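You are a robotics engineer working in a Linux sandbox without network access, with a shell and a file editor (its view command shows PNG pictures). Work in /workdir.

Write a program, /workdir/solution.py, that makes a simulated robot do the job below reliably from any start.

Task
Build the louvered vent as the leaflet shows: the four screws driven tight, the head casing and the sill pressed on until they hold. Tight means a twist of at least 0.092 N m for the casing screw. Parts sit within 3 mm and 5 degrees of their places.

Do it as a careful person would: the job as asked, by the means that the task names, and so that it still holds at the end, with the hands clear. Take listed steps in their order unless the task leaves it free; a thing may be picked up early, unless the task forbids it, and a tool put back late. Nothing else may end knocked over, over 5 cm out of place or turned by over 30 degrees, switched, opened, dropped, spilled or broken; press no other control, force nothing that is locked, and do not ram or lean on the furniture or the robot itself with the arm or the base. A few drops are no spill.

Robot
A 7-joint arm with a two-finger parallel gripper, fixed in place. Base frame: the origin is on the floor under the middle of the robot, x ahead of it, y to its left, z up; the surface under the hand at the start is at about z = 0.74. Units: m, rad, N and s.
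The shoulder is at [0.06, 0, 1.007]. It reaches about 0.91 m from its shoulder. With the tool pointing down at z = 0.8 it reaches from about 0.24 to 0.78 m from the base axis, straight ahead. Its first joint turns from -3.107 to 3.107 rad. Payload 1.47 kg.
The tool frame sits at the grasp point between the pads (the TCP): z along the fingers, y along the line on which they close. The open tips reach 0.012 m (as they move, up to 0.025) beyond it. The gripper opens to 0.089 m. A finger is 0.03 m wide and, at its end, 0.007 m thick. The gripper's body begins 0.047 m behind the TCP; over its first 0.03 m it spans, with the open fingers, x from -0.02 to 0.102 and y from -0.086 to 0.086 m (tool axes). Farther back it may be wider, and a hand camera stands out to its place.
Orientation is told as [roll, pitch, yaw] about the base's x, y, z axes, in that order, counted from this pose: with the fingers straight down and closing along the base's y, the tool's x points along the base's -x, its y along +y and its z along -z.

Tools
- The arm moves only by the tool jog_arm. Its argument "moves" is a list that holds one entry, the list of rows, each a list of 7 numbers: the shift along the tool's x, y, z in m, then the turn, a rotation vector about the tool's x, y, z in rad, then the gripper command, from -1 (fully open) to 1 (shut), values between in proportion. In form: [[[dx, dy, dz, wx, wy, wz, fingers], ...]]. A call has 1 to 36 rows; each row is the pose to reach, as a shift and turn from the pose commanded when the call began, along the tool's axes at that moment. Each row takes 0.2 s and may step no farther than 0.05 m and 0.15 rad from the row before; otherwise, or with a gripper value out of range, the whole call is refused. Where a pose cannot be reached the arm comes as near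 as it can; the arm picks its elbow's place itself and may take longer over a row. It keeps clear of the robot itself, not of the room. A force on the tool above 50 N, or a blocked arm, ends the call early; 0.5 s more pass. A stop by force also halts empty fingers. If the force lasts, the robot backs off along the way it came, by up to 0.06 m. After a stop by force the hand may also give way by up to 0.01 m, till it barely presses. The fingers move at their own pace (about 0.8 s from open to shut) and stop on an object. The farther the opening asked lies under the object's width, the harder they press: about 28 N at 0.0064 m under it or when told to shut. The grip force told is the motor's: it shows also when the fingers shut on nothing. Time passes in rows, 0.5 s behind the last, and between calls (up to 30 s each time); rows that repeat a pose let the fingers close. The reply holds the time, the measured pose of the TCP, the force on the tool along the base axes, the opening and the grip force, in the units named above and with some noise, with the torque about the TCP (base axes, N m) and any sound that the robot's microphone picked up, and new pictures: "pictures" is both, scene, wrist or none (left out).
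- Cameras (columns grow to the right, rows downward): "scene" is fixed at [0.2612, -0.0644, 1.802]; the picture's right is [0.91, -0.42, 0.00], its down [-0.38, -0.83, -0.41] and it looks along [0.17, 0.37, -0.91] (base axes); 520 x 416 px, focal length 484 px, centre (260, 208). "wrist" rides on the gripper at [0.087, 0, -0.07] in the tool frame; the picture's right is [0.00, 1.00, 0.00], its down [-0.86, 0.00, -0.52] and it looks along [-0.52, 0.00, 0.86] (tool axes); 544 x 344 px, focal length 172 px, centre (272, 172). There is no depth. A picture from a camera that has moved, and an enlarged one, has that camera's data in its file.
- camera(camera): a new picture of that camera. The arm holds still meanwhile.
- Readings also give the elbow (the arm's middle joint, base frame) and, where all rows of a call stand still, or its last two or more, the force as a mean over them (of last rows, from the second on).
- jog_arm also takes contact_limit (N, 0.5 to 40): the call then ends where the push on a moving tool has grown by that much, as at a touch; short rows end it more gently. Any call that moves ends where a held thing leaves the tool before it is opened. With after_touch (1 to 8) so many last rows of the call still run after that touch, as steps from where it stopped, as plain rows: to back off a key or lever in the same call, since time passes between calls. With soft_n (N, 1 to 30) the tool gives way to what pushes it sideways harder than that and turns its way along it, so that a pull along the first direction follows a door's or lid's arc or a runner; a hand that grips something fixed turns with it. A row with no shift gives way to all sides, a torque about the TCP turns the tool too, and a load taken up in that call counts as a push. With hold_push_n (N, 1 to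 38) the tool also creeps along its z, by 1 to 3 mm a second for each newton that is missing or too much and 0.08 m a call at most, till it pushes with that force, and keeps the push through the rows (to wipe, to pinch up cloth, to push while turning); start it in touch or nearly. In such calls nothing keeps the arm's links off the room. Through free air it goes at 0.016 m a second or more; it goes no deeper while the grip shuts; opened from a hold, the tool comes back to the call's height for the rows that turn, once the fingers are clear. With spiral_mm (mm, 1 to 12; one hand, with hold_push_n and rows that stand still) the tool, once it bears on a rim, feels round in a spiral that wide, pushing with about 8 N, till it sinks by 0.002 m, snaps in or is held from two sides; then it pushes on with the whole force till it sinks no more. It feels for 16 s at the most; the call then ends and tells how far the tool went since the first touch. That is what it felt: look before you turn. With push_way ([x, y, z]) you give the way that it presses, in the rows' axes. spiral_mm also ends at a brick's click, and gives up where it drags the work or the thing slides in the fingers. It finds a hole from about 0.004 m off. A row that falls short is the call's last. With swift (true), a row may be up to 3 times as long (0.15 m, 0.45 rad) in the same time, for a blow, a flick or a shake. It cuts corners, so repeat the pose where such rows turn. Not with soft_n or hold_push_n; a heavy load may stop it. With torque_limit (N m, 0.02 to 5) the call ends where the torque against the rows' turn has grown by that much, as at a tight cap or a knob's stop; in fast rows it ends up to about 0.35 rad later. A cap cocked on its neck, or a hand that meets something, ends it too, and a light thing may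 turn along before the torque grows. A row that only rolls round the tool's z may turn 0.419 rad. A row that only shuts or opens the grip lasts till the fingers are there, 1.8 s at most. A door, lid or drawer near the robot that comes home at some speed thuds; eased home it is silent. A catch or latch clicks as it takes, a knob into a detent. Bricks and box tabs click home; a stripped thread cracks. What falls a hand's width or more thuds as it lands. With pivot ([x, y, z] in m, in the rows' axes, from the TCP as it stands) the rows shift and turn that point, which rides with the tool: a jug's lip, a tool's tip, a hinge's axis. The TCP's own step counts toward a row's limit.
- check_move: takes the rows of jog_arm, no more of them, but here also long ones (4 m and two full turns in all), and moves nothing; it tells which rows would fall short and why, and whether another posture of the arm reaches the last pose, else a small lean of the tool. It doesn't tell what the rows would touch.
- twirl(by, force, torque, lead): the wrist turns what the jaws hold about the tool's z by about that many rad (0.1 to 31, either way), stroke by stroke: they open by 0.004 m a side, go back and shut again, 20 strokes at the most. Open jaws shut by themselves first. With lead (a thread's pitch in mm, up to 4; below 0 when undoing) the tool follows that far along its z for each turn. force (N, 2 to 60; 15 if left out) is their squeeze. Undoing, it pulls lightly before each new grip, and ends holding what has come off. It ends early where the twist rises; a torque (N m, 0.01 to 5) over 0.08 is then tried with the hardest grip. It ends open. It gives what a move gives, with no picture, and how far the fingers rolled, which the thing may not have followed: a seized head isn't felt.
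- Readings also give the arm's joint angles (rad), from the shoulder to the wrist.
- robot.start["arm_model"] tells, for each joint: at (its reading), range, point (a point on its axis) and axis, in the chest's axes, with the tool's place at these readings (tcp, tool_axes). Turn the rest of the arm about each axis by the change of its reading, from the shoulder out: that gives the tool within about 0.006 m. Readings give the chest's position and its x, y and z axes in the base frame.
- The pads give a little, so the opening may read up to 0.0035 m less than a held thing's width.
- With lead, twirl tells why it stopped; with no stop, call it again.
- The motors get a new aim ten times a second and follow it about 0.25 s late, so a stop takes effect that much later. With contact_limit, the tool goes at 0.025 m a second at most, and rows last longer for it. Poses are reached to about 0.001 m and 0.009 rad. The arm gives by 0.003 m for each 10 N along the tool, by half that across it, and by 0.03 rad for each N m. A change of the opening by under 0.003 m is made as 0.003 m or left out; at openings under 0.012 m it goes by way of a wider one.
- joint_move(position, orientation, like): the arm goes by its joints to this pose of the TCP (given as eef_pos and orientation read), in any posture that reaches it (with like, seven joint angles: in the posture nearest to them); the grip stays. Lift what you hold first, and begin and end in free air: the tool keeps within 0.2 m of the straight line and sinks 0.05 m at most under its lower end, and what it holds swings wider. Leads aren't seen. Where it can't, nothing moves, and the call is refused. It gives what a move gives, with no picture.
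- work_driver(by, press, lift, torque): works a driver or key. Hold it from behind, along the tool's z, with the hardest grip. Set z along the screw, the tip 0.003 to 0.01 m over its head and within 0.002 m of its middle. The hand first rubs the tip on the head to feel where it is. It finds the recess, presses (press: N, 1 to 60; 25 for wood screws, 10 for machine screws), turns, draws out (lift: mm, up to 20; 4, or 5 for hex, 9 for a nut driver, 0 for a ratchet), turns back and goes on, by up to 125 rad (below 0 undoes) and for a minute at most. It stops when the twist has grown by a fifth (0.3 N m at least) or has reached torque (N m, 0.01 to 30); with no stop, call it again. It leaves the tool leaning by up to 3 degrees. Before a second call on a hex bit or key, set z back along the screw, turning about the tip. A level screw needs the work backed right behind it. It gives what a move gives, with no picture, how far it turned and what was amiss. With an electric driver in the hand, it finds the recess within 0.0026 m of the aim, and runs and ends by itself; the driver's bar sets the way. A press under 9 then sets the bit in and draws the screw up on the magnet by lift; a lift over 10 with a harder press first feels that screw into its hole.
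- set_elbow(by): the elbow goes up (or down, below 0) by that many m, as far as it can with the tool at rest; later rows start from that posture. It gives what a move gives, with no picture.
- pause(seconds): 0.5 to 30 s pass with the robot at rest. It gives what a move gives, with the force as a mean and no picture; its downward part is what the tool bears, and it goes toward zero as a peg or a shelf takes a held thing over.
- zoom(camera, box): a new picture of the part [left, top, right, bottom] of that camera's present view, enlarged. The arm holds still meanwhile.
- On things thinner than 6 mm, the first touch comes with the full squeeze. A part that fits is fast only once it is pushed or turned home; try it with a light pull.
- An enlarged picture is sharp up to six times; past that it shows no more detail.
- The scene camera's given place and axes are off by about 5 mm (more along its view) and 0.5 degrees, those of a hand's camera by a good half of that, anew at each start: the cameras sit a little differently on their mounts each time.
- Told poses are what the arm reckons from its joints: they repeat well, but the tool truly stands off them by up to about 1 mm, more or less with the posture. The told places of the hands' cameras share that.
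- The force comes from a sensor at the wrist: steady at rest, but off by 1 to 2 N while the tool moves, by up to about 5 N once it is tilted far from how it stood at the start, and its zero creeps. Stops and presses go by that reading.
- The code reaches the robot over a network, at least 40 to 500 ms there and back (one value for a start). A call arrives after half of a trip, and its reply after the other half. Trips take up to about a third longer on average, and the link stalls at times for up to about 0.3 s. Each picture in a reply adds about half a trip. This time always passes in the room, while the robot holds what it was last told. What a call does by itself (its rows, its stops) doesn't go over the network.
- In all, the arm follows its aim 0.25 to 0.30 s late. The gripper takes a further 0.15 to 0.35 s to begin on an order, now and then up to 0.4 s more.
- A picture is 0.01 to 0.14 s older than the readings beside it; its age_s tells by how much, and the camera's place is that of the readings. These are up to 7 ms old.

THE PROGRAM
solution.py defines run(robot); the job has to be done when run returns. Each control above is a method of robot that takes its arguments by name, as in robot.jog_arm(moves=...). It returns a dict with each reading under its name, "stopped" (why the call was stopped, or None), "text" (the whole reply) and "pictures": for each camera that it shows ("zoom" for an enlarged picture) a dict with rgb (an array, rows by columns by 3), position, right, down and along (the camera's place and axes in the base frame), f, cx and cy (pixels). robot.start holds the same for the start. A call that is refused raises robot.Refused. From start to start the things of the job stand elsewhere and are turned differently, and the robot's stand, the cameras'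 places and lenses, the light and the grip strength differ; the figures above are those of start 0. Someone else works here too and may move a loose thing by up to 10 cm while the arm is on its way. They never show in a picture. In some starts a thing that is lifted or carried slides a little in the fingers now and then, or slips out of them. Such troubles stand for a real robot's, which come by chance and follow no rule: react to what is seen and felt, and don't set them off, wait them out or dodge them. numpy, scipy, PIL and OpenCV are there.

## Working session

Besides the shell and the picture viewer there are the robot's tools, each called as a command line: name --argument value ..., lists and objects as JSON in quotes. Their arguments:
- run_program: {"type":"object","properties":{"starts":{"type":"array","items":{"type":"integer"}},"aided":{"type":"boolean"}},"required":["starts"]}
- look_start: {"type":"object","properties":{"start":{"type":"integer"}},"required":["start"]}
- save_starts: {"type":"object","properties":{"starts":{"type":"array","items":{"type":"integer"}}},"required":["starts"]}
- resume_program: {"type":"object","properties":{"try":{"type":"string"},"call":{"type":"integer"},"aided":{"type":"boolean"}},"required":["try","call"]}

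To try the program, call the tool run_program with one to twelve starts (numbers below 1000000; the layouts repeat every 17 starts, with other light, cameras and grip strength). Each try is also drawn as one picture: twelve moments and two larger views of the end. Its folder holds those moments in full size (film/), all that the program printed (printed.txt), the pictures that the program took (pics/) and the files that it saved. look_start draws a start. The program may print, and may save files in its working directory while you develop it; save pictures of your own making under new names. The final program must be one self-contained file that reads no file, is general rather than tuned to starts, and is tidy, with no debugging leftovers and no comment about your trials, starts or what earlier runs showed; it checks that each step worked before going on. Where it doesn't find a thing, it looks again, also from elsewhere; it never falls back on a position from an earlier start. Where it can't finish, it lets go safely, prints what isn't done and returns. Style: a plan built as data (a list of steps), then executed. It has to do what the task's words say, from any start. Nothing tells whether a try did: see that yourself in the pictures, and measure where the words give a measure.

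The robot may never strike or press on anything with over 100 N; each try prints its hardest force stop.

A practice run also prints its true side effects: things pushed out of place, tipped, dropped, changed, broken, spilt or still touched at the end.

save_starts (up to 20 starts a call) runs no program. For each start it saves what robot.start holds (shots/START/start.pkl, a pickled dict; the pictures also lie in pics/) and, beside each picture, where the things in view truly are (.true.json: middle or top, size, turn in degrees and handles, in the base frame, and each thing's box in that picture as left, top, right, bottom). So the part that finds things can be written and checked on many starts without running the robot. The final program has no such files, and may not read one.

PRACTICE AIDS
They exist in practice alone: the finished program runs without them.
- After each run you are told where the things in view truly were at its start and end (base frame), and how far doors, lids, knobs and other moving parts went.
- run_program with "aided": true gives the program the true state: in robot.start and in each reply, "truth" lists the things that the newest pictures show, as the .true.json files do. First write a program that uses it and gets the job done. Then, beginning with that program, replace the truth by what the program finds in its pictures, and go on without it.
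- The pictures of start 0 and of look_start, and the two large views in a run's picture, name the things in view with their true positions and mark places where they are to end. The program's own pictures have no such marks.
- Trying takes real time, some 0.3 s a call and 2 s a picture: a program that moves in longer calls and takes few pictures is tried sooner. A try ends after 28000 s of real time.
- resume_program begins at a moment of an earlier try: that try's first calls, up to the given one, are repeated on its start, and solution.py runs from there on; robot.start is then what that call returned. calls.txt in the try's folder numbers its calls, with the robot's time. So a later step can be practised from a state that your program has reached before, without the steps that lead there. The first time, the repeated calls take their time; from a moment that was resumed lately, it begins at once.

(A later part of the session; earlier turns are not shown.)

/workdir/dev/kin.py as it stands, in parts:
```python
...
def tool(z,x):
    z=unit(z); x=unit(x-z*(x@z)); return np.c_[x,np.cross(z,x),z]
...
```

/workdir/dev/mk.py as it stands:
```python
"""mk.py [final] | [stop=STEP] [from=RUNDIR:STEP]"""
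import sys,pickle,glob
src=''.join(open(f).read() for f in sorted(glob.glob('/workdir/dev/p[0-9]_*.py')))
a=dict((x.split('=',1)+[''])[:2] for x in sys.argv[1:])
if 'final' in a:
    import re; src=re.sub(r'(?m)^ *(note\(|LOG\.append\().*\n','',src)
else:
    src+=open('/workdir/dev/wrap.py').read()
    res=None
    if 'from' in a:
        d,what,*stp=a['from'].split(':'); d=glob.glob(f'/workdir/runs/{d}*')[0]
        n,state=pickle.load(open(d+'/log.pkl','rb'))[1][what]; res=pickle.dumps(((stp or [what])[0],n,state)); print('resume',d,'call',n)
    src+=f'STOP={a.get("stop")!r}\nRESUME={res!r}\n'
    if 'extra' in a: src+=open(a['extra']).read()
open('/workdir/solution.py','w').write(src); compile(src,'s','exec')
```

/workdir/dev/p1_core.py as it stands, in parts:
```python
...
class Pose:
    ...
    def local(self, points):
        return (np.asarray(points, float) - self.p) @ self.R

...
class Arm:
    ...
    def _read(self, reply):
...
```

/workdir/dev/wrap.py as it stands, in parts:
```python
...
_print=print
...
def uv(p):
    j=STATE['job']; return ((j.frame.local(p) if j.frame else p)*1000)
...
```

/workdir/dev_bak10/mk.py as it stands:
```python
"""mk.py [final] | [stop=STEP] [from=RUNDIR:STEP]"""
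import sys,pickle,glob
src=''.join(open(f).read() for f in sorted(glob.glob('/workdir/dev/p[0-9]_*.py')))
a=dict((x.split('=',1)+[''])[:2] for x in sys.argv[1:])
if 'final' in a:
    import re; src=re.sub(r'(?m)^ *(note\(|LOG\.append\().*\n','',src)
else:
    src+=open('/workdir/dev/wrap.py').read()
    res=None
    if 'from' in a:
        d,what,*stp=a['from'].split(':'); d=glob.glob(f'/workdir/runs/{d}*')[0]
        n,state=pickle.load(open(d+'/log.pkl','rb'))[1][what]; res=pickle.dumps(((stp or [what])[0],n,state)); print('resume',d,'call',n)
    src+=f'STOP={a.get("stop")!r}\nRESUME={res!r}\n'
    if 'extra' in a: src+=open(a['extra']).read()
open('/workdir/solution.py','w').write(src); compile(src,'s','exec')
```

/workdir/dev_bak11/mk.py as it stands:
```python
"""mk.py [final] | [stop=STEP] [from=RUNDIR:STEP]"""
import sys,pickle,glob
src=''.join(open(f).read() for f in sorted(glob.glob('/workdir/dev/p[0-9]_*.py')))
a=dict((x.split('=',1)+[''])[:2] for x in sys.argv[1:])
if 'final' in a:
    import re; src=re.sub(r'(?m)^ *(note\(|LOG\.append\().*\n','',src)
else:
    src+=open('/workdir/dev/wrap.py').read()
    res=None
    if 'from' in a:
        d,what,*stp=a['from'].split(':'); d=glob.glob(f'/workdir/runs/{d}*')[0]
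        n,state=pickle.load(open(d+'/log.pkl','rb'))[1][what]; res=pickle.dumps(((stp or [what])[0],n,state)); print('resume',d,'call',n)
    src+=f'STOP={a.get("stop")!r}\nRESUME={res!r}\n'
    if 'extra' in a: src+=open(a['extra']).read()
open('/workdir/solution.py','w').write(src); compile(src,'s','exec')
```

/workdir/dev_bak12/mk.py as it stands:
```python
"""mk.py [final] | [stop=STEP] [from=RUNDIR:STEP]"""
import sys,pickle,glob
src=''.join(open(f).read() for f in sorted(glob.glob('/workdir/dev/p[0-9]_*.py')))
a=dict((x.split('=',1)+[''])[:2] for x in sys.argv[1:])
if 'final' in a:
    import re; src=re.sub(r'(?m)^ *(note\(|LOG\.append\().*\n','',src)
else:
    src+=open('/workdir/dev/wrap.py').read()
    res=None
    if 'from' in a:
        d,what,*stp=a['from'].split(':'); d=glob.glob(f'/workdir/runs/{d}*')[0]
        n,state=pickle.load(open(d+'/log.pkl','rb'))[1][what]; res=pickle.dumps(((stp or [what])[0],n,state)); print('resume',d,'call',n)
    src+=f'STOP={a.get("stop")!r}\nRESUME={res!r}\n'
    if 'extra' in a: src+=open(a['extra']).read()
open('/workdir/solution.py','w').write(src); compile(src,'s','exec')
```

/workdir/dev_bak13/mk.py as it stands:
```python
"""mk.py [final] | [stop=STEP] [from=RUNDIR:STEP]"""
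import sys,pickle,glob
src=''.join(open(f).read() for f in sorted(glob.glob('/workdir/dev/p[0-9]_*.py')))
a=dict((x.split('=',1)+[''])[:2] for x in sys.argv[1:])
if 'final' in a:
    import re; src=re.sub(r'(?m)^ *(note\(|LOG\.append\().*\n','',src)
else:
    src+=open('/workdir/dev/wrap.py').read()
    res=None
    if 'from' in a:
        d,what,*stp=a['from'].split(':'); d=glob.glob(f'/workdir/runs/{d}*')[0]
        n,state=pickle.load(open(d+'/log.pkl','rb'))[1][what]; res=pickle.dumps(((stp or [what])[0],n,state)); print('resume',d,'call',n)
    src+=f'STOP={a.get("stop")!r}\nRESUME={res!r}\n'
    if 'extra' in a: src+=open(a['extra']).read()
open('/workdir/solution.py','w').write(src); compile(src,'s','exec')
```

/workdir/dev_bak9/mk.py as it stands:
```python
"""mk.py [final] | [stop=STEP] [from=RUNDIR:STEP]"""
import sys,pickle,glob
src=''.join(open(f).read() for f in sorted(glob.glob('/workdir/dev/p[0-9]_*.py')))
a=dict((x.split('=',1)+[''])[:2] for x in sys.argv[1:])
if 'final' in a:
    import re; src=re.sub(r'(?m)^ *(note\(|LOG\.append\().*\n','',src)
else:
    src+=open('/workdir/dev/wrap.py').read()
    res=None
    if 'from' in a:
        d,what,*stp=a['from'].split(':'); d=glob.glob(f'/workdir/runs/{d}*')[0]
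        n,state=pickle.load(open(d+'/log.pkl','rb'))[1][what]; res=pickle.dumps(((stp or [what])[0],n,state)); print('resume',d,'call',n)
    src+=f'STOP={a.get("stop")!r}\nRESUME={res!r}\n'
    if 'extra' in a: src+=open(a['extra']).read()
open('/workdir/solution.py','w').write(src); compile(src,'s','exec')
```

```bash
cd /workdir; cut -c1-230 runs/126_start216/log.txt | grep -v "   fit \|search"
```

```text
[195] == slat 8 t 382.8
[199]     jog_arm {'contact_limit': 6} stop: stopped in row 2: touch [] F [-1.6, 0.9, 1.4] M [0.01, 0.14, -0.05] gap 0.0068 z 0.8369
[199]    feel short 40.0 tcp [168.5   0.1  97.4] q [ 0.4  0.5 -0.3  1.9  1.1  0.9  1.8]
[202]     jog_arm {} stop: stopped in row 3: the held thing left the tool; the commanded pose is now the measured one [] F [0.5, 0.3, 0.6] M [-0.07, 0.04, 0.01] gap 0.0 z 0.8506
[202]    FOLLOW stopped in row 3: the held thing left the tool; the commanded pose is now the measured one q [ 37.  46. -30. 194. 130.  83. 164.] want [ 11.  44.   0. 195. 120.  74. 167.] off (np.float64(0.000942734705497296), np.
[202] PRINT slat 8: the arm was stopped on its way: stopped in row 3: the held thing left the tool; th
[213]    UNWIND [ 1.9  1.3 -1.5  1.5  0.3  1.4  1.6] [ 1.   0.6 -0.   1.5 -0.9  1.6  2.2] took 2.599999999999966
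[218]    FITS ['0.97 0.3']
[218]    SURVEY slat 0.9226061611980005 0.974171627708268 [123.2  14.7  40.5] [[-0.6  0.5  0.6]
 [-0.6  0.1 -0.8]
 [-0.5 -0.8  0.3]]
[218]    GRIP 1.095 0.06502369792476596 [ 0.1  0.  -1. ] [47.9 13.6 34.5] (0, 0.018000000000000002)
[222]    feel short -0.4 tcp [149.2  39.8  74.7] q [ 0.2  0.6  0.2  1.7 -0.3  0.8 -2.5]
[223]    shut slat True 56.4 tool z [ 14.   2. -99.]
[223]    draw out [(array([16.7, -1.9, 10.8]), np.float64(0.0)), (array([16.7, -1.9, 85.8]), np.float64(0.0))] 0.21566727168182254 [-0.3  0.3  2.3]
[224]     jog_arm {'contact_limit': np.float64(4.3890822783916175)} stop: stopped in row 1: touch [] F [-1.7, 0.1, 2.1] M [0.0, 0.03, -0.03] gap 0.0564 z 0.8205
[224]    feel short 9.1 tcp [157.9  38.   81.1] q [ 0.2  0.6  0.2  1.7 -0.3  0.8 -2.5]
[225]    feel short 0.1 tcp [148.9  39.6  75.4] q [ 0.2  0.6  0.2  1.7 -0.4  0.8 -2.5]
[225]    draw out [(array([37.6, -4.3, 24.3]), np.float64(0.0)), (array([37.6, -4.3, 99.3]), np.float64(0.0))] 0.23125913285082866 [0.2 0.  0.5]
[226]     jog_arm {'contact_limit': np.float64(3.8744946835878693)} stop: stopped in row 1: touch [] F [-0.1, 0.1, 0.9] M [0.04, -0.02, -0.02] gap 0.0564 z 0.8236
[226]    feel short 28.5 tcp [162.7  38.4  84.2] q [ 0.2  0.6  0.2  1.7 -0.3  0.8 -2.5]
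[227]    feel short 0.2 tcp [149.   40.   75.5] q [ 0.2  0.6  0.2  1.7 -0.4  0.8 -2.5]
[227]    draw out [(array([12.5, 12.7,  9. ]), np.float64(0.0)), (array([12.5, 12.7, 84. ]), np.float64(0.0))] 0.28258903032197663 [ 0.2 -1.4  0.3]
[228]    feel short -0.4 tcp [161.8  53.   84.4] q [ 0.2  0.6  0.2  1.6 -0.3  0.9 -2.5]
[229]     jog_arm {'contact_limit': np.float64(3.7)} stop: stopped in row 2: the held thing left the tool; the commanded pose is now the measured one [] F [0.0, 0.1, 0.6] M [0.01, 0.0, -0.03] gap 0.0096 z 0.8677
[230] PRINT slat 8: the slat slipped out of the fingers
[243]    FITS ['0.93 -0.3']
[243]    SURVEY slat 0.8862365318401916 0.927634906662073 [123.2  12.9  40.3] [[-0.6 -0.5 -0.6]
 [-0.7 -0.1  0.8]
 [-0.4  0.8 -0.3]]
[243]    GRIP 0.7949999999999999 0.067 [ 0.7  0.3 -0.6] [60.2 21.4 29. ] None
[246]    feel short 0.4 tcp [148.2  51.8  85.2] q [ 0.9  0.6 -0.5  2.  -1.3  0.5  1.7]
[247]    shut slat True 58.0 tool z [ 71.  29. -64.]
[247]    draw out [(array([45.9, 49.5, 32.7]), np.float64(0.0)), (array([ 45.9,  49.5, 107.7]), np.float64(0.0))] 0.08982254485580868 [-1.2  1.6  3.5]
[248]    feel short -0.4 tcp [195.1 100.6 117.7] q [ 0.7  0.6 -0.4  1.7 -1.1  0.5  1.5]
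[249]    feel short 0.4 tcp [194.3 100.5 192.1] q [ 0.7  0.5 -0.3  1.7 -1.   0.6  1.3]
[252]     jog_arm {'contact_limit': 2.5} stop: stopped in row 12: touch [] F [-0.1, -0.3, 0.5] M [0.02, -0.04, -0.02] gap 0.058 z 0.7924
[252]    feel short 5.4 tcp [-354.2 -111.    52.8] q [ 1.1  0.5  0.1  1.9  0.1  1.1 -2.7]
[267]    FITS ['0.81 0.0']
[267]    SURVEY slat 1.2856768651412531 0.8142968047296416 [-354.4  -51.9   29.1] [[ 0.  0.  1.]
 [-1. -0.  0.]
 [ 0. -1.  0.]]
[267]    GRIP 0.625 0.06502369792476596 [ 0.3 -0.  -1. ] [ 0.  10.3 33.6] (0, 0.024)
[271]     jog_arm {'contact_limit': 4} stop: stopped in row 1: touch [] F [-0.2, -0.3, 1.2] M [-0.01, -0.06, -0.01] gap 0.0653 z 0.7813
[271]    feel short 2.7 tcp [-360.2  -51.5   41.8] q [ 1.2  0.6  0.1  1.8 -0.4  1.  -2.3]
[272]    closed to 6.0
[273]    shut slat False 65.5 tool z [ 26.   2. -97.]
[274]    FOLLOW fell short q [ 123.   52.   16.  180.  -38.  107. -232.] want [ 140.   51.    0.  179.  -28.  104. -237.] off (np.float64(0.018387469741981098), np.float64(0.031215107158444836)) t: 609.0 | eef_pos: [0.2102, 0.4996
[274] PRINT slat 8: the arm was stopped on its way: fell short
[289]    FITS ['0.89 -0.0']
[289]    SURVEY slat 1.2131085701037536 0.8877369199684937 [-315.1  -51.9   29.7] [[ 0. -0. -1.]
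 [-1. -0. -0.]
 [-0.  1. -0.]]
[289]    GRIP 0.325 0.067 [ 0.  0. -1.] [ 0. 18. 29.] None
[292]    feel short 0.1 tcp [-314.9  -51.6   47.8] q [ 1.2  0.4 -0.   2.1  0.   0.7  0.4]
[293]    shut slat True 58.0 tool z [  -0.    0. -100.]
[293]    draw out [(array([0., 0., 3.]), np.float64(0.0)), (array([ 0.,  0., 78.]), np.float64(0.0))] 0.03900000000000087 [ 0.2 -0.1  0.3]
[294]    feel short 0.3 tcp [-315.3  -51.9   50.4] q [ 1.2  0.4 -0.   2.1  0.   0.7  0.4]
[295]    feel short -0.2 tcp [-315.1  -51.2  125.9] q [ 1.2  0.2 -0.   2.   0.   0.8  0.4]
[296]     jog_arm {} stop: stopped in row 15: the held thing left the tool; the commanded pose is now the measured one [] F [0.3, -0.3, 0.1] M [0.03, 0.02, -0.02] gap 0.0452 z 0.8372
[296]    FOLLOW stopped in row 15: the held thing left the tool; the commanded pose is now the measured one q [ 104.   32.   22.  204.  -10.   79. -100.] want [ 128.   39.    0.  201.   -0.   74. -265.] off (np.float64(0.035472678
[297] PRINT slat 8: the slat slipped out of the fingers
[311]    FITS ['0.88 -0.0']
[311]    SURVEY slat 1.2257741298030345 0.8760599568089952 [-331.7  -59.9   29.3] [[-1. -0.  0.]
 [ 0.  0.  1.]
 [-0.  1. -0.]]
[311]    GRIP 0.325 0.067 [ 0. -0. -1.] [ 0. 18. 29.] None
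[314]    feel short 0.3 tcp [-331.1  -59.6   47.6] q [ 1.3  0.4 -0.1  2.1  0.1  0.7 -1.1]
[315]    shut slat True 58.0 tool z [   0.   -1. -100.]
[315]    draw out [(array([0., 0., 3.]), np.float64(0.0)), (array([ 0.,  0., 78.]), np.float64(0.0))] 0.03900000000000019 [ 0.4 -0.5  2.7]
[316]    feel short -0.0 tcp [-331.2  -59.2   50.3] q [ 1.3  0.4 -0.1  2.1  0.1  0.7 -1.1]
[317]    feel short -0.3 tcp [-331.4  -59.6  125.6] q [ 1.3  0.3 -0.1  2.   0.   0.9 -1.1]
[319]     jog_arm {'contact_limit': 2.5} stop: stopped in row 12: touch [] F [0.2, -0.3, 0.5] M [0.07, 0.0, -0.02] gap 0.058 z 0.7883
[319]    feel short 5.0 tcp [-354.1  -50.    48.9] q [ 1.2  0.4  0.1  2.  -0.1  0.7 -2.6]
[334]    FITS ['0.89 -0.0']
[334]    SURVEY slat 1.2868992482865838 0.8852584258754367 [-353.9  -51.3   29.3] [[-0. -0. -1.]
 [-1.  0.  0.]
 [ 0.  1. -0.]]
[334]    GRIP 0.625 0.06502369792476596 [ 0.3 -0.  -1. ] [ 0.  10.3 33.6] (0, 0.024)
[338]    feel short -0.2 tcp [-358.5  -51.6   39.3] q [ 1.3  0.6  0.1  1.8 -0.4  1.  -2.3]
[339]    shut slat True 55.6 tool z [ 29.  -0. -96.]
[339]    draw out [(array([0., 0., 3.]), np.float64(0.0)), (array([ 0.,  0., 78.]), np.float64(0.0))] 0.03899999999999999 [-0.2 -0.9  2.3]
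[340]    feel short 0.7 tcp [-358.4  -51.5   41.7] q [ 1.3  0.6  0.1  1.8 -0.4  1.  -2.3]
[341]    feel short -0.1 tcp [-358.9  -51.7  117.5] q [ 1.2  0.4  0.2  1.8 -0.3  1.1 -2.4]
[342]     jog_arm {} stop: stopped in row 23: the held thing left the tool; the commanded pose is now the measured one [] F [0.2, -0.2, 0.0] M [0.05, 0.01, -0.02] gap 0.0117 z 0.8527
[342]    FOLLOW stopped in row 23: the held thing left the tool; the commanded pose is now the measured one q [118.  16. -31. 228. -39.  54. -37.] want [ 84.  34.   0. 200. -66.  95.  49.] off (np.float64(0.08071855926124459), np.
[343] PRINT slat 8: the slat slipped out of the fingers
[354]    UNWIND [ 2.   0.6 -0.7  1.7 -0.6  1.4  2.2] [ 1.5  0.5  0.   1.7 -0.8  1.6  2.4] took 1.6999999999999318
[359]    FITS ['0.98 0.1']
[359]    SURVEY slat 1.1509209947962336 0.9842971454146352 [-115.6    7.5   56.7] [[-0.6 -0.1 -0.8]
 [ 0.8 -0.  -0.6]
 [ 0.  -1.   0.1]]
[359]    GRIP 0.19999999999999998 0.067 [-0.1 -0.  -1. ] [ 0. 13. 29.] None
[363]    feel short -0.3 tcp [-113.8    7.4   69.3] q [ 0.9  0.4 -0.2  2.   0.3  0.8  2.3]
[364]    shut slat True 57.7 tool z [-13.  -5. -99.]
[364]    draw out [(array([0., 0., 3.]), np.float64(0.0)), (array([ 0.,  0., 78.]), np.float64(0.0))] 0.039000000000000284 [ 0.5 -0.1  0.2]
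[365]    feel short -0.1 tcp [-114.1    8.6   72.7] q [ 0.9  0.4 -0.2  2.   0.3  0.8  2.3]
[366]    feel short -0.5 tcp [-112.8    8.1  148.1] q [ 0.9  0.3 -0.2  1.9  0.2  1.   2.4]
[369]     jog_arm {'contact_limit': 2.5} stop: stopped in row 9: touch [] F [0.3, -0.4, 0.5] M [0.04, 0.02, -0.02] gap 0.058 z 0.7885
[369]    feel short 10.8 tcp [-355.3  -50.6   49. ] q [ 1.1  0.4  0.2  2.  -0.2  0.7  0.6]
[383]    FITS ['0.91 0.0']
[383]    SURVEY slat 1.308001929302042 0.9074664404458616 [-354.9  -52.7   29.4] [[-0.  0.  1.]
 [-1. -0. -0.]
 [ 0. -1.  0.]]
[383]    GRIP 0.5 0.06502369792476596 [ 0.3 -0.  -1. ] [ 0.   5.3 33.6] (0, 0.024)
[387]    feel short 1.2 tcp [-360.3  -52.2   35.6] q [ 1.2  0.6  0.2  1.8 -0.4  1.  -2.3]
[388]    shut slat True 55.6 tool z [ 31.  -0. -95.]
[388]    draw out [(array([0., 0., 3.]), np.float64(0.0)), (array([ 0.,  0., 78.]), np.float64(0.0))] 0.039000000000000076 [ 1.4 -3.4  9.1]
[389]    feel short -1.5 tcp [-358.7  -51.9   39. ] q [ 1.3  0.6  0.1  1.8 -0.4  1.  -2.3]
[390]    feel short 0.0 tcp [-359.8  -52.3  112.5] q [ 1.2  0.4  0.2  1.8 -0.3  1.1 -2.3]
[394]     jog_arm {'contact_limit': 4} stop: stopped in row 2: touch [] F [0.2, -0.5, 0.6] M [0.07, -0.06, -0.03] gap 0.0556 z 0.8199
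[394]    feel short 27.6 tcp [-69.7  -0.9  80.2] q [ 1.3  0.4 -0.4  2.  -0.5  0.8  0.4]
[396]     jog_arm {'contact_limit': 4} stop: stopped in row 2: touch [] F [0.3, -0.1, -0.1] M [0.01, 0.04, -0.04] gap 0.0556 z 0.8199
[396]    feel short 27.0 tcp [-70.5  -0.9  80.2] q [ 1.3  0.4 -0.4  2.  -0.5  0.8  0.4]
[398]     jog_arm {'contact_limit': 4} stop: stopped in row 2: touch [] F [0.1, -0.9, 0.3] M [-0.02, 0.01, -0.01] gap 0.0556 z 0.8199
[398]    feel short 29.0 tcp [-67.7  -3.1  80.2] q [ 1.3  0.4 -0.4  2.  -0.5  0.8  0.4]
[400]     jog_arm {'contact_limit': 4} stop: stopped in row 2: touch [] F [-0.2, -0.2, 0.1] M [0.07, -0.04, 0.01] gap 0.0556 z 0.8199
[400]    feel short 27.7 tcp [-69.5   2.7  80.2] q [ 1.3  0.4 -0.4  2.  -0.5  0.8  0.4]
[402]     jog_arm {'contact_limit': 4} stop: stopped in row 2: touch [] F [0.1, -0.2, -0.3] M [0.04, -0.01, -0.01] gap 0.0556 z 0.8202
[402]    feel short 30.0 tcp [-66.6   0.5  80.5] q [ 1.3  0.4 -0.4  2.  -0.5  0.8  0.4]
[403] PRINT slat 8: the slat does not go into its grooves
[404] PRINT slat 8: there is no room for the hand
[405] PRINT slat 8: there is no room for the hand
[406] PRINT slat 8: there is no room for the hand
[407] PRINT slat 8: there is no room for the hand
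[411]     jog_arm {'contact_limit': 2.5} stop: stopped in row 6: touch [] F [-1.4, 1.7, -1.4] M [0.09, 0.09, 0.02] gap 0.0551 z 0.7928
[411]    feel short 16.7 tcp [-355.   -52.2   53.3] q [ 1.4  0.5 -0.   1.8 -0.3  1.  -2.4]
[414] PRINT Not done: slat 8, slat 9, measure the frame once more, far side casing, check the far side casing, n
```

View /workdir/runs/126_start216/film.png

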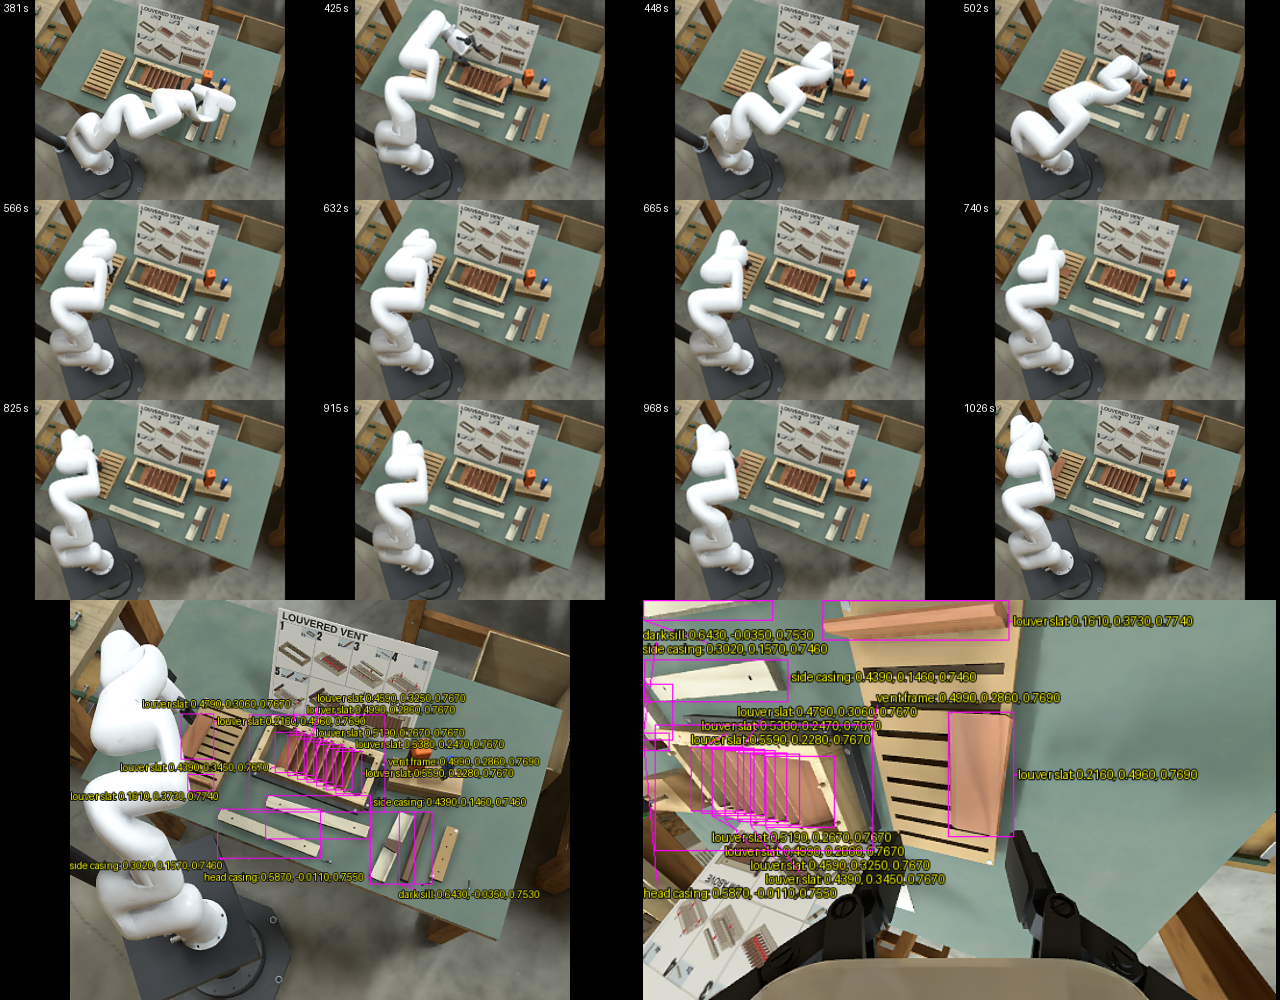

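```bash
cd /workdir/dev; sed -n '/^class View/,$p' p3_vision.py | grep -v "^\s*$" | sed -n 1,175p
```

```text
class View:
    """A picture, with the means to find things in it."""
    def __init__(self, picture, levers, errors, table, hand):
        self.rgb, self.told, self.levers = picture["rgb"], camera_of(picture), levers
        self.camera = self.corrected(errors)
        self.f, self.centre = picture["f"], np.array([picture["cx"], picture["cy"]]) - 0.5
        self.tones = tones(self.rgb) - np.float32(table)
        self.depth = np.full(self.rgb.shape[:2], 9.0, np.float32)
        self.open = np.zeros(self.rgb.shape[:2], np.float32)
        self.open[4:-4, 4:-4] = 1
        for corners in hand:
            cv2.fillConvexPoly(self.open, cv2.convexHull(np.int32(self.project(corners))), 0)
    def corrected(self, errors):
        return nudge(self.told, errors @ self.levers)
    def project(self, points, camera=None):
        local = (camera or self.camera).local(points)
        return self.centre + self.f * local[..., :2] / np.maximum(local[..., 2:], 1e-3)
    def shows(self, points):
        """Which of the points lie in the picture, and not behind the hand or a known thing."""
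        points = np.atleast_2d(points)
        pixels = self.project(points)[None]
        before = self.camera.local(points)[:, 2] < self.sample(self.depth, pixels)[0] + 3 * MM
        return before & (self.sample(self.open, pixels)[0] > 0.9)
    def pixel_size(self, points):
        return self.camera.local(points)[..., 2] / self.f
    def ray(self, pixel):
        """The way in which a pixel looks, per metre of depth."""
        return np.insert((pixel - self.centre) / self.f, 2, 1, axis=-1) @ self.camera.R.T
    def at_height(self, pixel, z):
        ray = self.ray(pixel)
        return self.camera.p + ray * (z - self.camera.p[2]) / ray[2]
    def likeness(self, material):
        """How much each pixel looks like a material, from 0 to 1. A burnt-out colour is only a bound."""
        if material.startswith("not "):
            return 1 - self.likeness(material[4:])
        tone, hue, light = MATERIALS[material]
        off = (self.tones - np.float32(tone)) / np.float32([hue, hue, light])
        off[..., 0] = np.where(self.rgb[..., 0] > 243, np.maximum(off[..., 0], 0), off[..., 0])
        off[..., 1] = np.where(self.rgb[..., 1] > 243, np.minimum(off[..., 1], 0), off[..., 1])
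        return np.exp(-0.5 * (off ** 2).sum(-1))
    @staticmethod
    def sample(image, pixels, border=cv2.BORDER_CONSTANT):
        return cv2.remap(image, pixels.astype(np.float32), None, cv2.INTER_LINEAR, borderMode=border)
    def flatten(self, image, middle, span, step):
        """An image as seen from straight above, on the level of a point, and the points of its cells."""
        ticks = np.arange(-int(span / step), int(span / step) + 1) * step
        points = middle + ticks[None, :, None] * X + ticks[:, None, None] * Y
        blur = 0.4 * step / max(self.pixel_size(middle), 1e-6)
        if 0.5 < blur < 10:
            image = cv2.GaussianBlur(image, (0, 0), blur)
        return self.sample(image, self.project(points)), points
    def _flat_likeness(self, material, middle, span, step):
        """A likeness from above. "not ..." is anything but that material, "thin ..." its narrow stretches."""
        kind, _, name = material.rpartition(" ")
        flat = self.flatten(self.likeness(name), middle, span, step)[0]
        if kind == "thin":
            disc = cv2.getStructuringElement(cv2.MORPH_ELLIPSE, (2 * int(5 * MM / step) + 1,) * 2)
            return flat - cv2.morphologyEx(cv2.blur(flat, (3, 3)), cv2.MORPH_OPEN, disc)
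        return -flat if kind == "not" else flat
    def search(self, faces, middle, span, step, count=1, spacing=0.03):
        """The best (score, pose) for a set of top faces that lie on the level of middle."""
        flats = [self._flat_likeness(material, middle + height * MM * Z, span, step)
                 for material, height, _, _ in faces]
        points = self.flatten(self.tones, middle, span, step)[1]
        radius = max(np.linalg.norm(np.vstack(outlines), axis=1).max() + margin * MM
                     for _, _, outlines, margin in faces)
        half = int(radius / step) + 2
        best, best_yaw = np.full(flats[0].shape, -9.0), np.zeros(flats[0].shape)
        for yaw in np.linspace(0, 2 * np.pi, int(np.clip(3 * radius / step, 36, 120)), endpoint=False):
            score = 0
            for flat, (_, _, outlines, margin) in zip(flats, faces):
                inside = np.zeros((2 * half + 1, 2 * half + 1), np.uint8)
                for outline in outlines:
                    corners = outline @ turn(Z * yaw)[:2, :2].T / step + half
                    cv2.fillPoly(inside, [np.int32(corners * 16 + 0.5)], 1, shift=4)
                around = (cv2.distanceTransform(1 - inside, cv2.DIST_L2, 3) <= margin * MM / step) & (inside == 0)
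                score = score + cv2.filter2D(flat, -1, np.float32(inside / inside.sum() - around / around.sum()),
                                             borderType=cv2.BORDER_CONSTANT) / len(faces)
            best_yaw[score > best] = yaw
            best = np.maximum(best, score)
        found = []
        for _ in range(count):
            cell = np.unravel_index(best.argmax(), best.shape)
            found.append((best[cell], Pose.flat(*points[cell], best_yaw[cell])))
            best[np.linalg.norm(points - points[cell], axis=-1) < spacing] = -9
        return found
    def _outline(self, part, pose):
        """For each piece and hole: its material, points on its outline, and the way out of the material."""
        rims = [(*piece, 1) for piece in part.pieces] + [(*hole, -1) for hole in part.holes]
        pixels = [self.project(pose @ corners) for _, corners, _ in rims]
        hulls = [cv2.convexHull(np.float32(p), returnPoints=False).ravel() for p in pixels]
        for i, (material, corners, side) in enumerate(rims):
            points, normals = [], []
            for a, b in zip(hulls[i], np.roll(hulls[i], -1)):
                way = pixels[i][b] - pixels[i][a]
                length = np.linalg.norm(way)
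                count = int(np.clip(length / 5, 1, 300))
                points.append(corners[a] + np.outer((np.arange(count) + 0.5) / count, corners[b] - corners[a]))
                normals.append(np.tile(side * np.array([way[1], -way[0]]) / max(length, 1e-9), (count, 1)))
            points, normals = np.vstack(points), np.vstack(normals)
            keep = self.shows(pose @ points)
            for j, (other, _) in enumerate(part.pieces):
                if j != i and side > 0 and (other == material or j > i):
                    rim = np.float32(pixels[j][hulls[j]])
                    keep &= [cv2.pointPolygonTest(rim, tuple(p), True) < -1 for p in self.project(pose @ points)]
            if keep.any():
                yield material, points[keep], normals[keep]
    def _falls(self, likeness, pixels, normals, reach):
        """Where the likeness falls most along each normal (px), and by how much."""
        ticks = np.arange(-reach - 4, reach + 5)
        profile = self.sample(likeness, pixels[:, None] + ticks[:, None] * normals[:, None], cv2.BORDER_REPLICATE)
        fall = ndimage.correlate1d(profile, [0.2, 0.4, 0.4, 0, -0.4, -0.4, -0.2], axis=1)[:, 3:-3]
        ticks, rows = ticks[3:-3], np.arange(len(fall))
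        peak = 1 + (fall * (1 - 0.3 * (ticks / reach) ** 2))[:, 1:-1].argmax(1)
        left, middle, right = (fall[rows, peak + k] for k in (-1, 0, 1))
        between = np.clip(0.5 * (right - left) / np.maximum(2 * middle - left - right, 1e-3), -1, 1)
        return ticks[peak] + between, middle
    def edges(self, part, pose, within):
        """For points on a part's outline: their normals, where their edges show, the pixel size, the contrast."""
        for material, points, normals in self._outline(part, pose):
            pixels, scale = self.project(pose @ points), self.pixel_size(pose @ points)
            offsets, falls = self._falls(self.likeness(material), pixels, normals,
                                         int(np.clip(max(within, MM) / np.median(scale), 3, 60)))
            yield points, normals, pixels + offsets[:, None] * normals, scale, falls
    def fit(self, part, pose, play, reach):
        return fit_outline([self], part, pose, play, reach)
    def hole(self, place, diameter, reach):
        """The pixel of a dark round hole in a level face, near a place; None if there is none."""
        step, radius = diameter / 24, 12
        flat, points = self.flatten(np.exp(self.tones[..., 2]), place, reach + diameter, step)
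        ticks = np.arange(-2 * radius, 2 * radius + 1)
        apart = np.hypot(ticks[None], ticks[:, None])
        inner, outer = apart < 0.75 * radius, (apart > 1.2 * radius) & (apart < 1.6 * radius)
        rim = cv2.erode(cv2.blur(flat, (5, 5)), np.uint8(outer))
        contrast = rim - cv2.filter2D(flat, -1, np.float32(inner / inner.sum()))
        contrast = contrast[2 * radius:-2 * radius, 2 * radius:-2 * radius]
        row, column = np.unravel_index(contrast.argmax(), contrast.shape)
        window = np.s_[row:row + len(ticks), column:column + len(ticks)]
        bright, dark = np.median(flat[window][outer]), np.median(flat[window][inner])
        if contrast.max() < 0.2 * bright or dark >= 0.65 * bright:
            return None
        weight = np.clip(2 * (bright - flat[window]) / (bright - dark) - 0.5, 0, 1) * (apart < 1.4 * radius)
        if not 0.6 < weight.sum() / (np.pi * radius ** 2) < 1.35:
            return None
        return self.project(np.tensordot(weight, points[window], 2) / weight.sum())
    def shows_thread(self, points):
        """Whether some points show as mottled steel."""
        pixels = self.project(points)[None]
        return (self.sample(self.likeness("steel"), pixels).mean() > 0.25
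                and self.sample(self.tones, pixels)[..., 2].std() > 0.07)
    def point(self, side, place, *reaches):
        """The tip of an upright pointed bar on the level of a place, and how clearly it shows.
        side: the bar's outline, by height above the tip and half width.
        reaches: how far from the place to search, along the line of sight and across it.
        """
        sight = place - self.camera.p
        step, way = 0.2 * MM, unit(sight * (1, 1, 0))
        side = side * (sight @ way, -sight[2]) / (-sight[2] - side[:, :1])
        half = int(side.max() / step) + 1
        along, across = (np.arange(-int(reach / step) - half, int(reach / step) + half + 1) * step for reach in reaches)
        points = place + along[:, None, None] * way + across[None, :, None] * np.cross(Z, way)
        flat = np.exp(self.sample(self.tones[..., 2], self.project(points), cv2.BORDER_REPLICATE))
        slope = np.clip(np.gradient(flat, axis=1) / (0.05 * np.percentile(flat, 80)), -1, 1)
        scores = []
        for sign, start in product((1, -1), range(len(side) - 1)):
            line = np.zeros((2 * half + 1, 2 * half + 1), np.float32)
            cv2.line(line, *np.int32(side[start:start + 2, ::-1] * (sign, 1) / step + half + 0.5), 1, 2)
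            scores.append(cv2.filter2D(sign * slope, -1, line / line.sum()))
        score = (np.mean(scores, 0) + np.min(scores, 0))[half:-half, half:-half].ravel() / 2
        points = points[half:-half, half:-half].reshape(-1, 3)
        score *= self.shows(points)
        best = np.argmax(score - 5 * np.linalg.norm(points - place, axis=1))
        return points[best], score[best]
def fit_outline(views, part, pose, play, reach):
    """Fit a part's outline, found within reach (m). play: how far it may be off in each of six ways.
```

```bash
cd /workdir/dev; cat > x_peek.py <<'EOF'
def carry_out(job,step):
    STATE['job']=job; a=job.arm; r=STATE['robot']; a._read(r.start); a.aim=a.tool; a.readings=1
    pic=r.zoom(camera='wrist',box=[136,0,408,172])
    r.camera(camera='wrist'); r.camera(camera='scene')
    ts=[t for t in pic['truth'] if 'slat' in t['name']]
    t=min(ts,key=lambda t:np.linalg.norm(a.tool.p-t['centre']))
    _print({k:v for k,v in t.items()}); _print('in tool',a.tool.local(t['centre'])*1000,'uv',uv(np.array(t['centre'])),'tool',uv(a.tool.p),'gap',a.gap); _print(np.round(job.frame.R.T@a.tool.R*100))
    raise SystemExit
EOF
python3 mk.py "from=124_start216:slat 9:slat 8" extra=x_peek.py
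```

```text
resume /workdir/runs/124_start216 call 194
```

resume_program --try "123_start216" --call 184 --aided true

```text
start 216: the program ran to its end; ended at 378 s after 3 calls; force stops 0; side effects: vent slat1 is still touched; picture: runs/127_start216/film.png
truly, at the start (base frame, m): louver slat middle [0.161, 0.373, 0.774], turned 45.0 degrees; louver slat middle [0.181, 0.393, 0.774], turned 45.0 degrees; louver slat middle [0.201, 0.413, 0.774], turned 45.0 degrees; louver slat middle [0.221, 0.433, 0.774], turned 45.0 degrees; louver slat middle [0.241, 0.452, 0.774], turned 45.0 degrees; louver slat middle [0.26, 0.472, 0.774], turned 45.0 degrees; louver slat middle [0.28, 0.492, 0.774], turned 45.0 degrees; louver slat middle [0.3, 0.512, 0.774], turned 45.0 degrees; louver slat middle [0.32, 0.532, 0.774], turned 45.0 degrees; side casing middle [0.302, 0.157, 0.746], turned -45.0 degrees; side casing middle [0.439, 0.146, 0.746], turned -42.0 degrees; head casing middle [0.587, -0.011, 0.755], turned -49.0 degrees; dark sill middle [0.643, -0.035, 0.753], turned -45.0 degrees
truly, at the end (base frame, m): louver slat middle [0.161, 0.373, 0.774], turned 45.0 degrees; louver slat middle [0.62, 0.162, 0.828], turned 134.0 degrees; louver slat middle [0.557, 0.228, 0.767], turned -45.0 degrees; louver slat middle [0.537, 0.247, 0.767], turned -45.0 degrees; louver slat middle [0.518, 0.267, 0.767], turned -45.0 degrees; louver slat middle [0.498, 0.287, 0.767], turned -45.0 degrees; louver slat middle [0.478, 0.306, 0.767], turned -45.0 degrees; louver slat middle [0.458, 0.326, 0.767], turned -45.0 degrees; louver slat middle [0.438, 0.346, 0.767], turned -45.0 degrees; side casing middle [0.302, 0.157, 0.746], turned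 -45.0 degrees; side casing middle [0.439, 0.146, 0.746], turned -42.0 degrees; head casing middle [0.587, -0.011, 0.755], turned -49.0 degrees; dark sill middle [0.643, -0.035, 0.753], turned -45.0 degrees; casing screw middle [0.613, 0.113, 0.743], turned 97.0 degrees; way bar (green end pushed in: it drives in; red: o middle [0.698, 0.141, 0.848], slid to 0.005 (shut -0.005, open 0.005); electric cross screwdriver middle [0.7, 0.144, 0.899], turned -37.0 degrees
truly, parts that move: way bar (green end pushed in: it drives in; red: o slides from -5 (shut) to 5 (open) mm: 5 at the start, 5 to 5 on the way, 5 at the end
{'name': 'louver slat', 'centre': [0.62, 0.162, 0.827], 'size': [0.007, 0.131, 0.058], 'yaw': 134.0, 'tilt': 44, 'foot_top_z': [0.798, 0.856]}
in tool [12.5 -1.1 51.8] uv [174.3  -1.8  87.3] tool [211.2  -7.8 125.3] gap 0.0073
[[-24. -70. -67.]
 [-94.  -0.  34.]
 [-24.  71. -66.]]
[197] exit
```

```bash
cd /workdir; ls runs/127_start216/pics; python3 -c "
from PIL import Image
import glob
fs=sorted(glob.glob('runs/127_start216/pics/*.png'))[-3:]
W=Image.new('RGB',(1632,416))
for i,f in enumerate(fs):
    W.paste(Image.open(f),(i*544,0))
W.save('pics/a.png')
"; sed -n '/^def fit_outline/,$p' dev/p3_vision.py | grep -v "^\s*$" | sed -n '1,45p'; sed -n '/^class Eye/,$p' dev/p3_vision.py | grep -v "^\s*$" | sed -n '1,70p'
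```

```text
222_zoom.json
222_zoom.png
223_wrist.json
223_wrist.png
224_scene.json
224_scene.png
def fit_outline(views, part, pose, play, reach):
    """Fit a part's outline, found within reach (m). play: how far it may be off in each of six ways.
    The outline may show a little swollen or shrunk. Gives the pose, and the share that was found
    of those stretches of the outline that tell the worst seen way.
    """
    play = np.array(play, float)
    free = np.flatnonzero(play)
    amounts, start = np.zeros(len(free) + 1), pose
    def posed(amounts):
        change = np.zeros(6)
        change[free] = amounts[:-1] * play[free]
        return nudge(start, change)
    def misses(amounts):
        trial = posed(amounts)
        pixels = np.vstack([view.project(trial @ points) for view, (points, *_) in found])
        return (((pixels - targets) * normals).sum(1) + 0.5 * amounts[-1]) * scale / slack
    for within in (reach, 0.7 * reach, 0.4 * reach, 0.2 * reach, 0):
        found = [(view, edges) for view in views for edges in view.edges(part, pose, within)]
        if not found:
            return start, 0.0
        _, normals, targets, scale, falls = map(np.concatenate, zip(*(edges for _, edges in found)))
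        slack = np.maximum(np.maximum(0.3 * within, 0.3 * MM), 0.7 * scale)
        weight = np.clip(falls / 0.3 - 0.3, 0, 1)
        amounts = least_squares(lambda a: np.r_[misses(a) * weight, a], amounts, loss="cauchy").x
        pose = posed(amounts)
    met = (np.abs(misses(amounts)) < 2.5) & (falls > 0.2)
    telling = [((misses(amounts + 0.01 * way) - misses(amounts)) / 0.01) ** 2 for way in np.eye(len(amounts))[:-1]]
    return pose, min(say @ met / (say.sum() + 1) for say in telling)
class Lookout:
    """Finds a bar-shaped part in any pose, from several views of it among known things."""
    WAYS = 8
    def __init__(self, views, part, room, alike):
        """alike: how the names of the known things of the part's colour begin."""
        self.views, self.part, self.maps = views, part, []
        for view in views:
            view.depth = room.depths(view, "")
            twins = cv2.dilate(np.uint8(room.depths(view, alike) < view.depth + MM), np.ones((5, 5), np.uint8))
            self.maps.append(self._evidence(view, twins))
            view.open *= 1 - twins
        self.spots, self.axes, self.areas = [], [], []
        for axis in range(3):
            ticks = [np.linspace(-half, half, 3 + 2 * int(half / 0.007))[1::2] for half in part.half]
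            ticks[axis] = [part.half[axis]]
            face = np.stack(np.meshgrid(*ticks), -1).reshape(-1, 3)
            self.spots += list(face)
class Eye:
    """The camera on the hand. errors: how far its mount is off in six ways, and the zero of each joint."""
    PLAY = np.array([4 * MM] * 3 + [0.006] * 3 + [0.003] * 7)
    def __init__(self, arm):
        self.arm = arm
        picture = arm.robot.start["pictures"]["wrist"]
        self.mount = arm.tool.inv() @ camera_of(picture)
        self.f, self.centre = picture["f"], np.array([picture["cx"], picture["cy"]])
        self.size = np.array(picture["rgb"].shape[1::-1])
        self.errors, self.table = np.zeros(len(self.PLAY)), None
    def _levers(self):
        """How each of the errors shifts and turns the camera, in its own axes, as the arm stands now."""
        tool, points, axes = self.arm.model.forward(self.arm.q)
        camera = tool @ self.mount
        return np.r_[np.eye(6), np.c_[np.cross(axes, camera.p - points) @ camera.R, axes @ camera.R]]
    def _view(self, picture):
        hand = [self.arm.tool @ corners for corners in hand_blocks(self.arm.gap)]
        return View(picture, self._levers(), self.errors, self.table, hand)
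    def whole(self):
        """The whole picture, from which the table's tone is also learnt."""
        picture = self.arm.robot.camera(camera="wrist")["pictures"]["wrist"]
        self.table = table_tone(picture["rgb"][:self.size[1] // 2])
        return self._view(picture)
    def look(self, points, margin=0.01):
        """A picture of some points and a margin round them, as large as it can be."""
        told = (self.arm.tool - self.arm.offset) @ self.mount
        local = nudge(told, self.errors @ self._levers()).local(np.atleast_2d(points))
        depth = np.maximum(local[:, 2:], 0.02)
        pixels, rim = self.centre + self.f * local[:, :2] / depth, self.f * margin / depth
        low, high = np.clip((pixels - rim).min(0), 0, self.size), np.clip((pixels + rim).max(0), 0, self.size)
        half = self.size / 2 * np.clip(((high - low) / self.size).max(), 1 / 6, 0.999)
        middle = np.clip((low + high) / 2, half, self.size - half)
        box = [float(edge) for edge in (*(middle - half), *(middle + half))]
        return self._view(self.arm.robot.zoom(camera="wrist", box=box)["pictures"]["zoom"])
    def aimed(self, target, yaw, slant, distance):
        """The tool's pose for seeing a target, clear of the fingers; the sight slants toward the yaw."""
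        sight = np.sin(slant) * heading(yaw) - np.cos(slant) * Z
        axes = axes_from(sight, np.cross(heading(yaw), Z)) @ turn(-8 * DEG * X)
        return Pose(target - distance * sight, axes) @ self.mount.inv()
    @staticmethod
    def locate(sightings, frame):
        """The frame's pose on the table from (view, hole, pixel) sightings, and the worst miss."""
        def misses(values):
            pose = nudge(frame, np.r_[values[:2], 0, 0, 0, values[2]])
            return np.concatenate([(view.project(pose @ hole) - pixel) * view.pixel_size(frame @ hole) / MM
                                   for view, hole, pixel in sightings])
        answer = least_squares(misses, np.zeros(3), x_scale=0.005)
        return nudge(frame, np.r_[answer.x[:2], 0, 0, 0, answer.x[2]]), np.abs(answer.fun).max() * MM
    def calibrate(self, sightings, frame):
        """Find the errors from (view, hole, pixel) sightings. Gives the frame's pose, and the typical miss."""
        def unpack(values):
            return values[4:], nudge(frame, np.r_[values[:3], 0, 0, values[3]])
        def misses(values):
            errors, pose = unpack(values)
            return np.concatenate([(view.project(pose @ hole, view.corrected(errors)) - pixel)
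                                   * view.pixel_size(frame @ hole) / (0.3 * MM)
                                   for view, hole, pixel in sightings] + [errors / self.PLAY])
        answer = least_squares(misses, np.zeros(4 + len(self.PLAY)), loss="soft_l1", x_scale=0.005)
        self.errors, pose = unpack(answer.x)
        self.arm.zeros = self.errors[6:]
        return pose, 0.3 * MM * np.median(np.abs(answer.fun[:-len(self.PLAY)]))
```

View /workdir/pics/a.png

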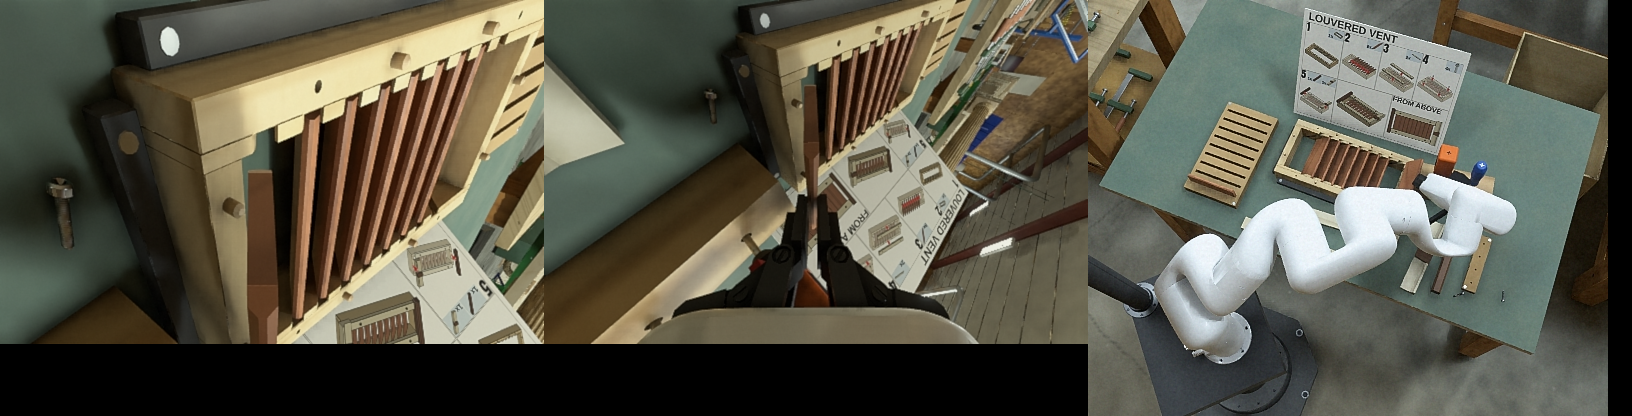

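resume_program --try "123_start216" --call 186 --aided true

```text
start 216: the program ran to its end; ended at 381 s after 3 calls; force stops 0; side effects: vent slat1 is still touched; picture: runs/128_start216/film.png
truly, at the start (base frame, m): louver slat middle [0.161, 0.373, 0.774], turned 45.0 degrees; louver slat middle [0.181, 0.393, 0.774], turned 45.0 degrees; louver slat middle [0.201, 0.413, 0.774], turned 45.0 degrees; louver slat middle [0.221, 0.433, 0.774], turned 45.0 degrees; louver slat middle [0.241, 0.452, 0.774], turned 45.0 degrees; louver slat middle [0.26, 0.472, 0.774], turned 45.0 degrees; louver slat middle [0.28, 0.492, 0.774], turned 45.0 degrees; louver slat middle [0.3, 0.512, 0.774], turned 45.0 degrees; louver slat middle [0.32, 0.532, 0.774], turned 45.0 degrees; side casing middle [0.302, 0.157, 0.746], turned -45.0 degrees; side casing middle [0.439, 0.146, 0.746], turned -42.0 degrees; head casing middle [0.587, -0.011, 0.755], turned -49.0 degrees; dark sill middle [0.643, -0.035, 0.753], turned -45.0 degrees
truly, at the end (base frame, m): louver slat middle [0.161, 0.373, 0.774], turned 45.0 degrees; louver slat middle [0.593, 0.181, 0.797], turned 130.0 degrees; louver slat middle [0.557, 0.227, 0.767], turned -45.0 degrees; louver slat middle [0.537, 0.247, 0.767], turned -45.0 degrees; louver slat middle [0.518, 0.267, 0.767], turned -45.0 degrees; louver slat middle [0.498, 0.287, 0.767], turned -45.0 degrees; louver slat middle [0.478, 0.306, 0.767], turned -45.0 degrees; louver slat middle [0.458, 0.326, 0.767], turned -45.0 degrees; louver slat middle [0.438, 0.346, 0.767], turned -45.0 degrees; side casing middle [0.439, 0.146, 0.746], turned -42.0 degrees; head casing middle [0.587, -0.011, 0.755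], turned -49.0 degrees; dark sill middle [0.643, -0.035, 0.753], turned -45.0 degrees; casing screw middle [0.613, 0.113, 0.743], turned 97.0 degrees; electric cross screwdriver middle [0.7, 0.144, 0.899], turned -37.0 degrees; tool block middle [0.735, 0.12, 0.775], turned -37.0 degrees; cross screwdriver middle [0.768, 0.095, 0.841], turned -37.0 degrees
{'name': 'louver slat', 'centre': [0.593, 0.182, 0.797], 'size': [0.007, 0.131, 0.058], 'yaw': 130.0, 'tilt': 51, 'foot_top_z': [0.761, 0.833]}
in tool [16.9  0.4 51.2] uv [141.1  -6.7  57.3] tool [179.6  -8.5  95. ] gap 0.0073
[[-24. -71. -67.]
 [-94.  -0.  34.]
 [-24.  71. -66.]]
[197] exit
```

resume_program --try "123_start216" --call 187 --aided true

```text
start 216: the program ran to its end; ended at 382 s after 3 calls; force stops 0; side effects: vent slat1 is still touched; picture: runs/129_start216/film.png
truly, at the start (base frame, m): louver slat middle [0.161, 0.373, 0.774], turned 45.0 degrees; louver slat middle [0.181, 0.393, 0.774], turned 45.0 degrees; louver slat middle [0.201, 0.413, 0.774], turned 45.0 degrees; louver slat middle [0.221, 0.433, 0.774], turned 45.0 degrees; louver slat middle [0.241, 0.452, 0.774], turned 45.0 degrees; louver slat middle [0.26, 0.472, 0.774], turned 45.0 degrees; louver slat middle [0.28, 0.492, 0.774], turned 45.0 degrees; louver slat middle [0.3, 0.512, 0.774], turned 45.0 degrees; louver slat middle [0.32, 0.532, 0.774], turned 45.0 degrees; side casing middle [0.302, 0.157, 0.746], turned -45.0 degrees; side casing middle [0.439, 0.146, 0.746], turned -42.0 degrees; head casing middle [0.587, -0.011, 0.755], turned -49.0 degrees; dark sill middle [0.643, -0.035, 0.753], turned -45.0 degrees
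truly, at the end (base frame, m): louver slat middle [0.161, 0.373, 0.774], turned 45.0 degrees; louver slat middle [0.603, 0.172, 0.814], turned 131.0 degrees; louver slat middle [0.557, 0.227, 0.767], turned -45.0 degrees; louver slat middle [0.537, 0.247, 0.767], turned -45.0 degrees; louver slat middle [0.518, 0.267, 0.767], turned -45.0 degrees; louver slat middle [0.498, 0.287, 0.767], turned -45.0 degrees; louver slat middle [0.478, 0.306, 0.767], turned -45.0 degrees; louver slat middle [0.458, 0.326, 0.767], turned -45.0 degrees; louver slat middle [0.438, 0.346, 0.767], turned -45.0 degrees; side casing middle [0.439, 0.146, 0.746], turned -42.0 degrees; head casing middle [0.587, -0.011, 0.755], turned -49.0 degrees; dark sill middle [0.643, -0.035, 0.753], turned -45.0 degrees; casing screw middle [0.613, 0.113, 0.743], turned 97.0 degrees; electric cross screwdriver middle [0.7, 0.144, 0.899], turned -37.0 degrees; electric cross screwdriver shaft middle [0.701, 0.145, 0.795], turned to -0.0 degrees (shut 0.0, open 360.0); tool block middle [0.735, 0.12, 0.775], turned -37.0 degrees
truly, parts that move: electric cross screwdriver shaft turns from 0 (shut) to 360 (open) degrees: -0 at the start, -0 to -0 on the way, -0 at the end
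{'name': 'louver slat', 'centre': [0.603, 0.171, 0.814], 'size': [0.007, 0.131, 0.058], 'yaw': 130.0, 'tilt': 50, 'foot_top_z': [0.778, 0.85]}
in tool [17.4  0.3 50.6] uv [156.   -7.4  74.3] tool [194.1  -8.6 111.8] gap 0.0073
[[-24. -71. -66.]
 [-94.  -0.  35.]
 [-25.  71. -66.]]
[197] exit
```

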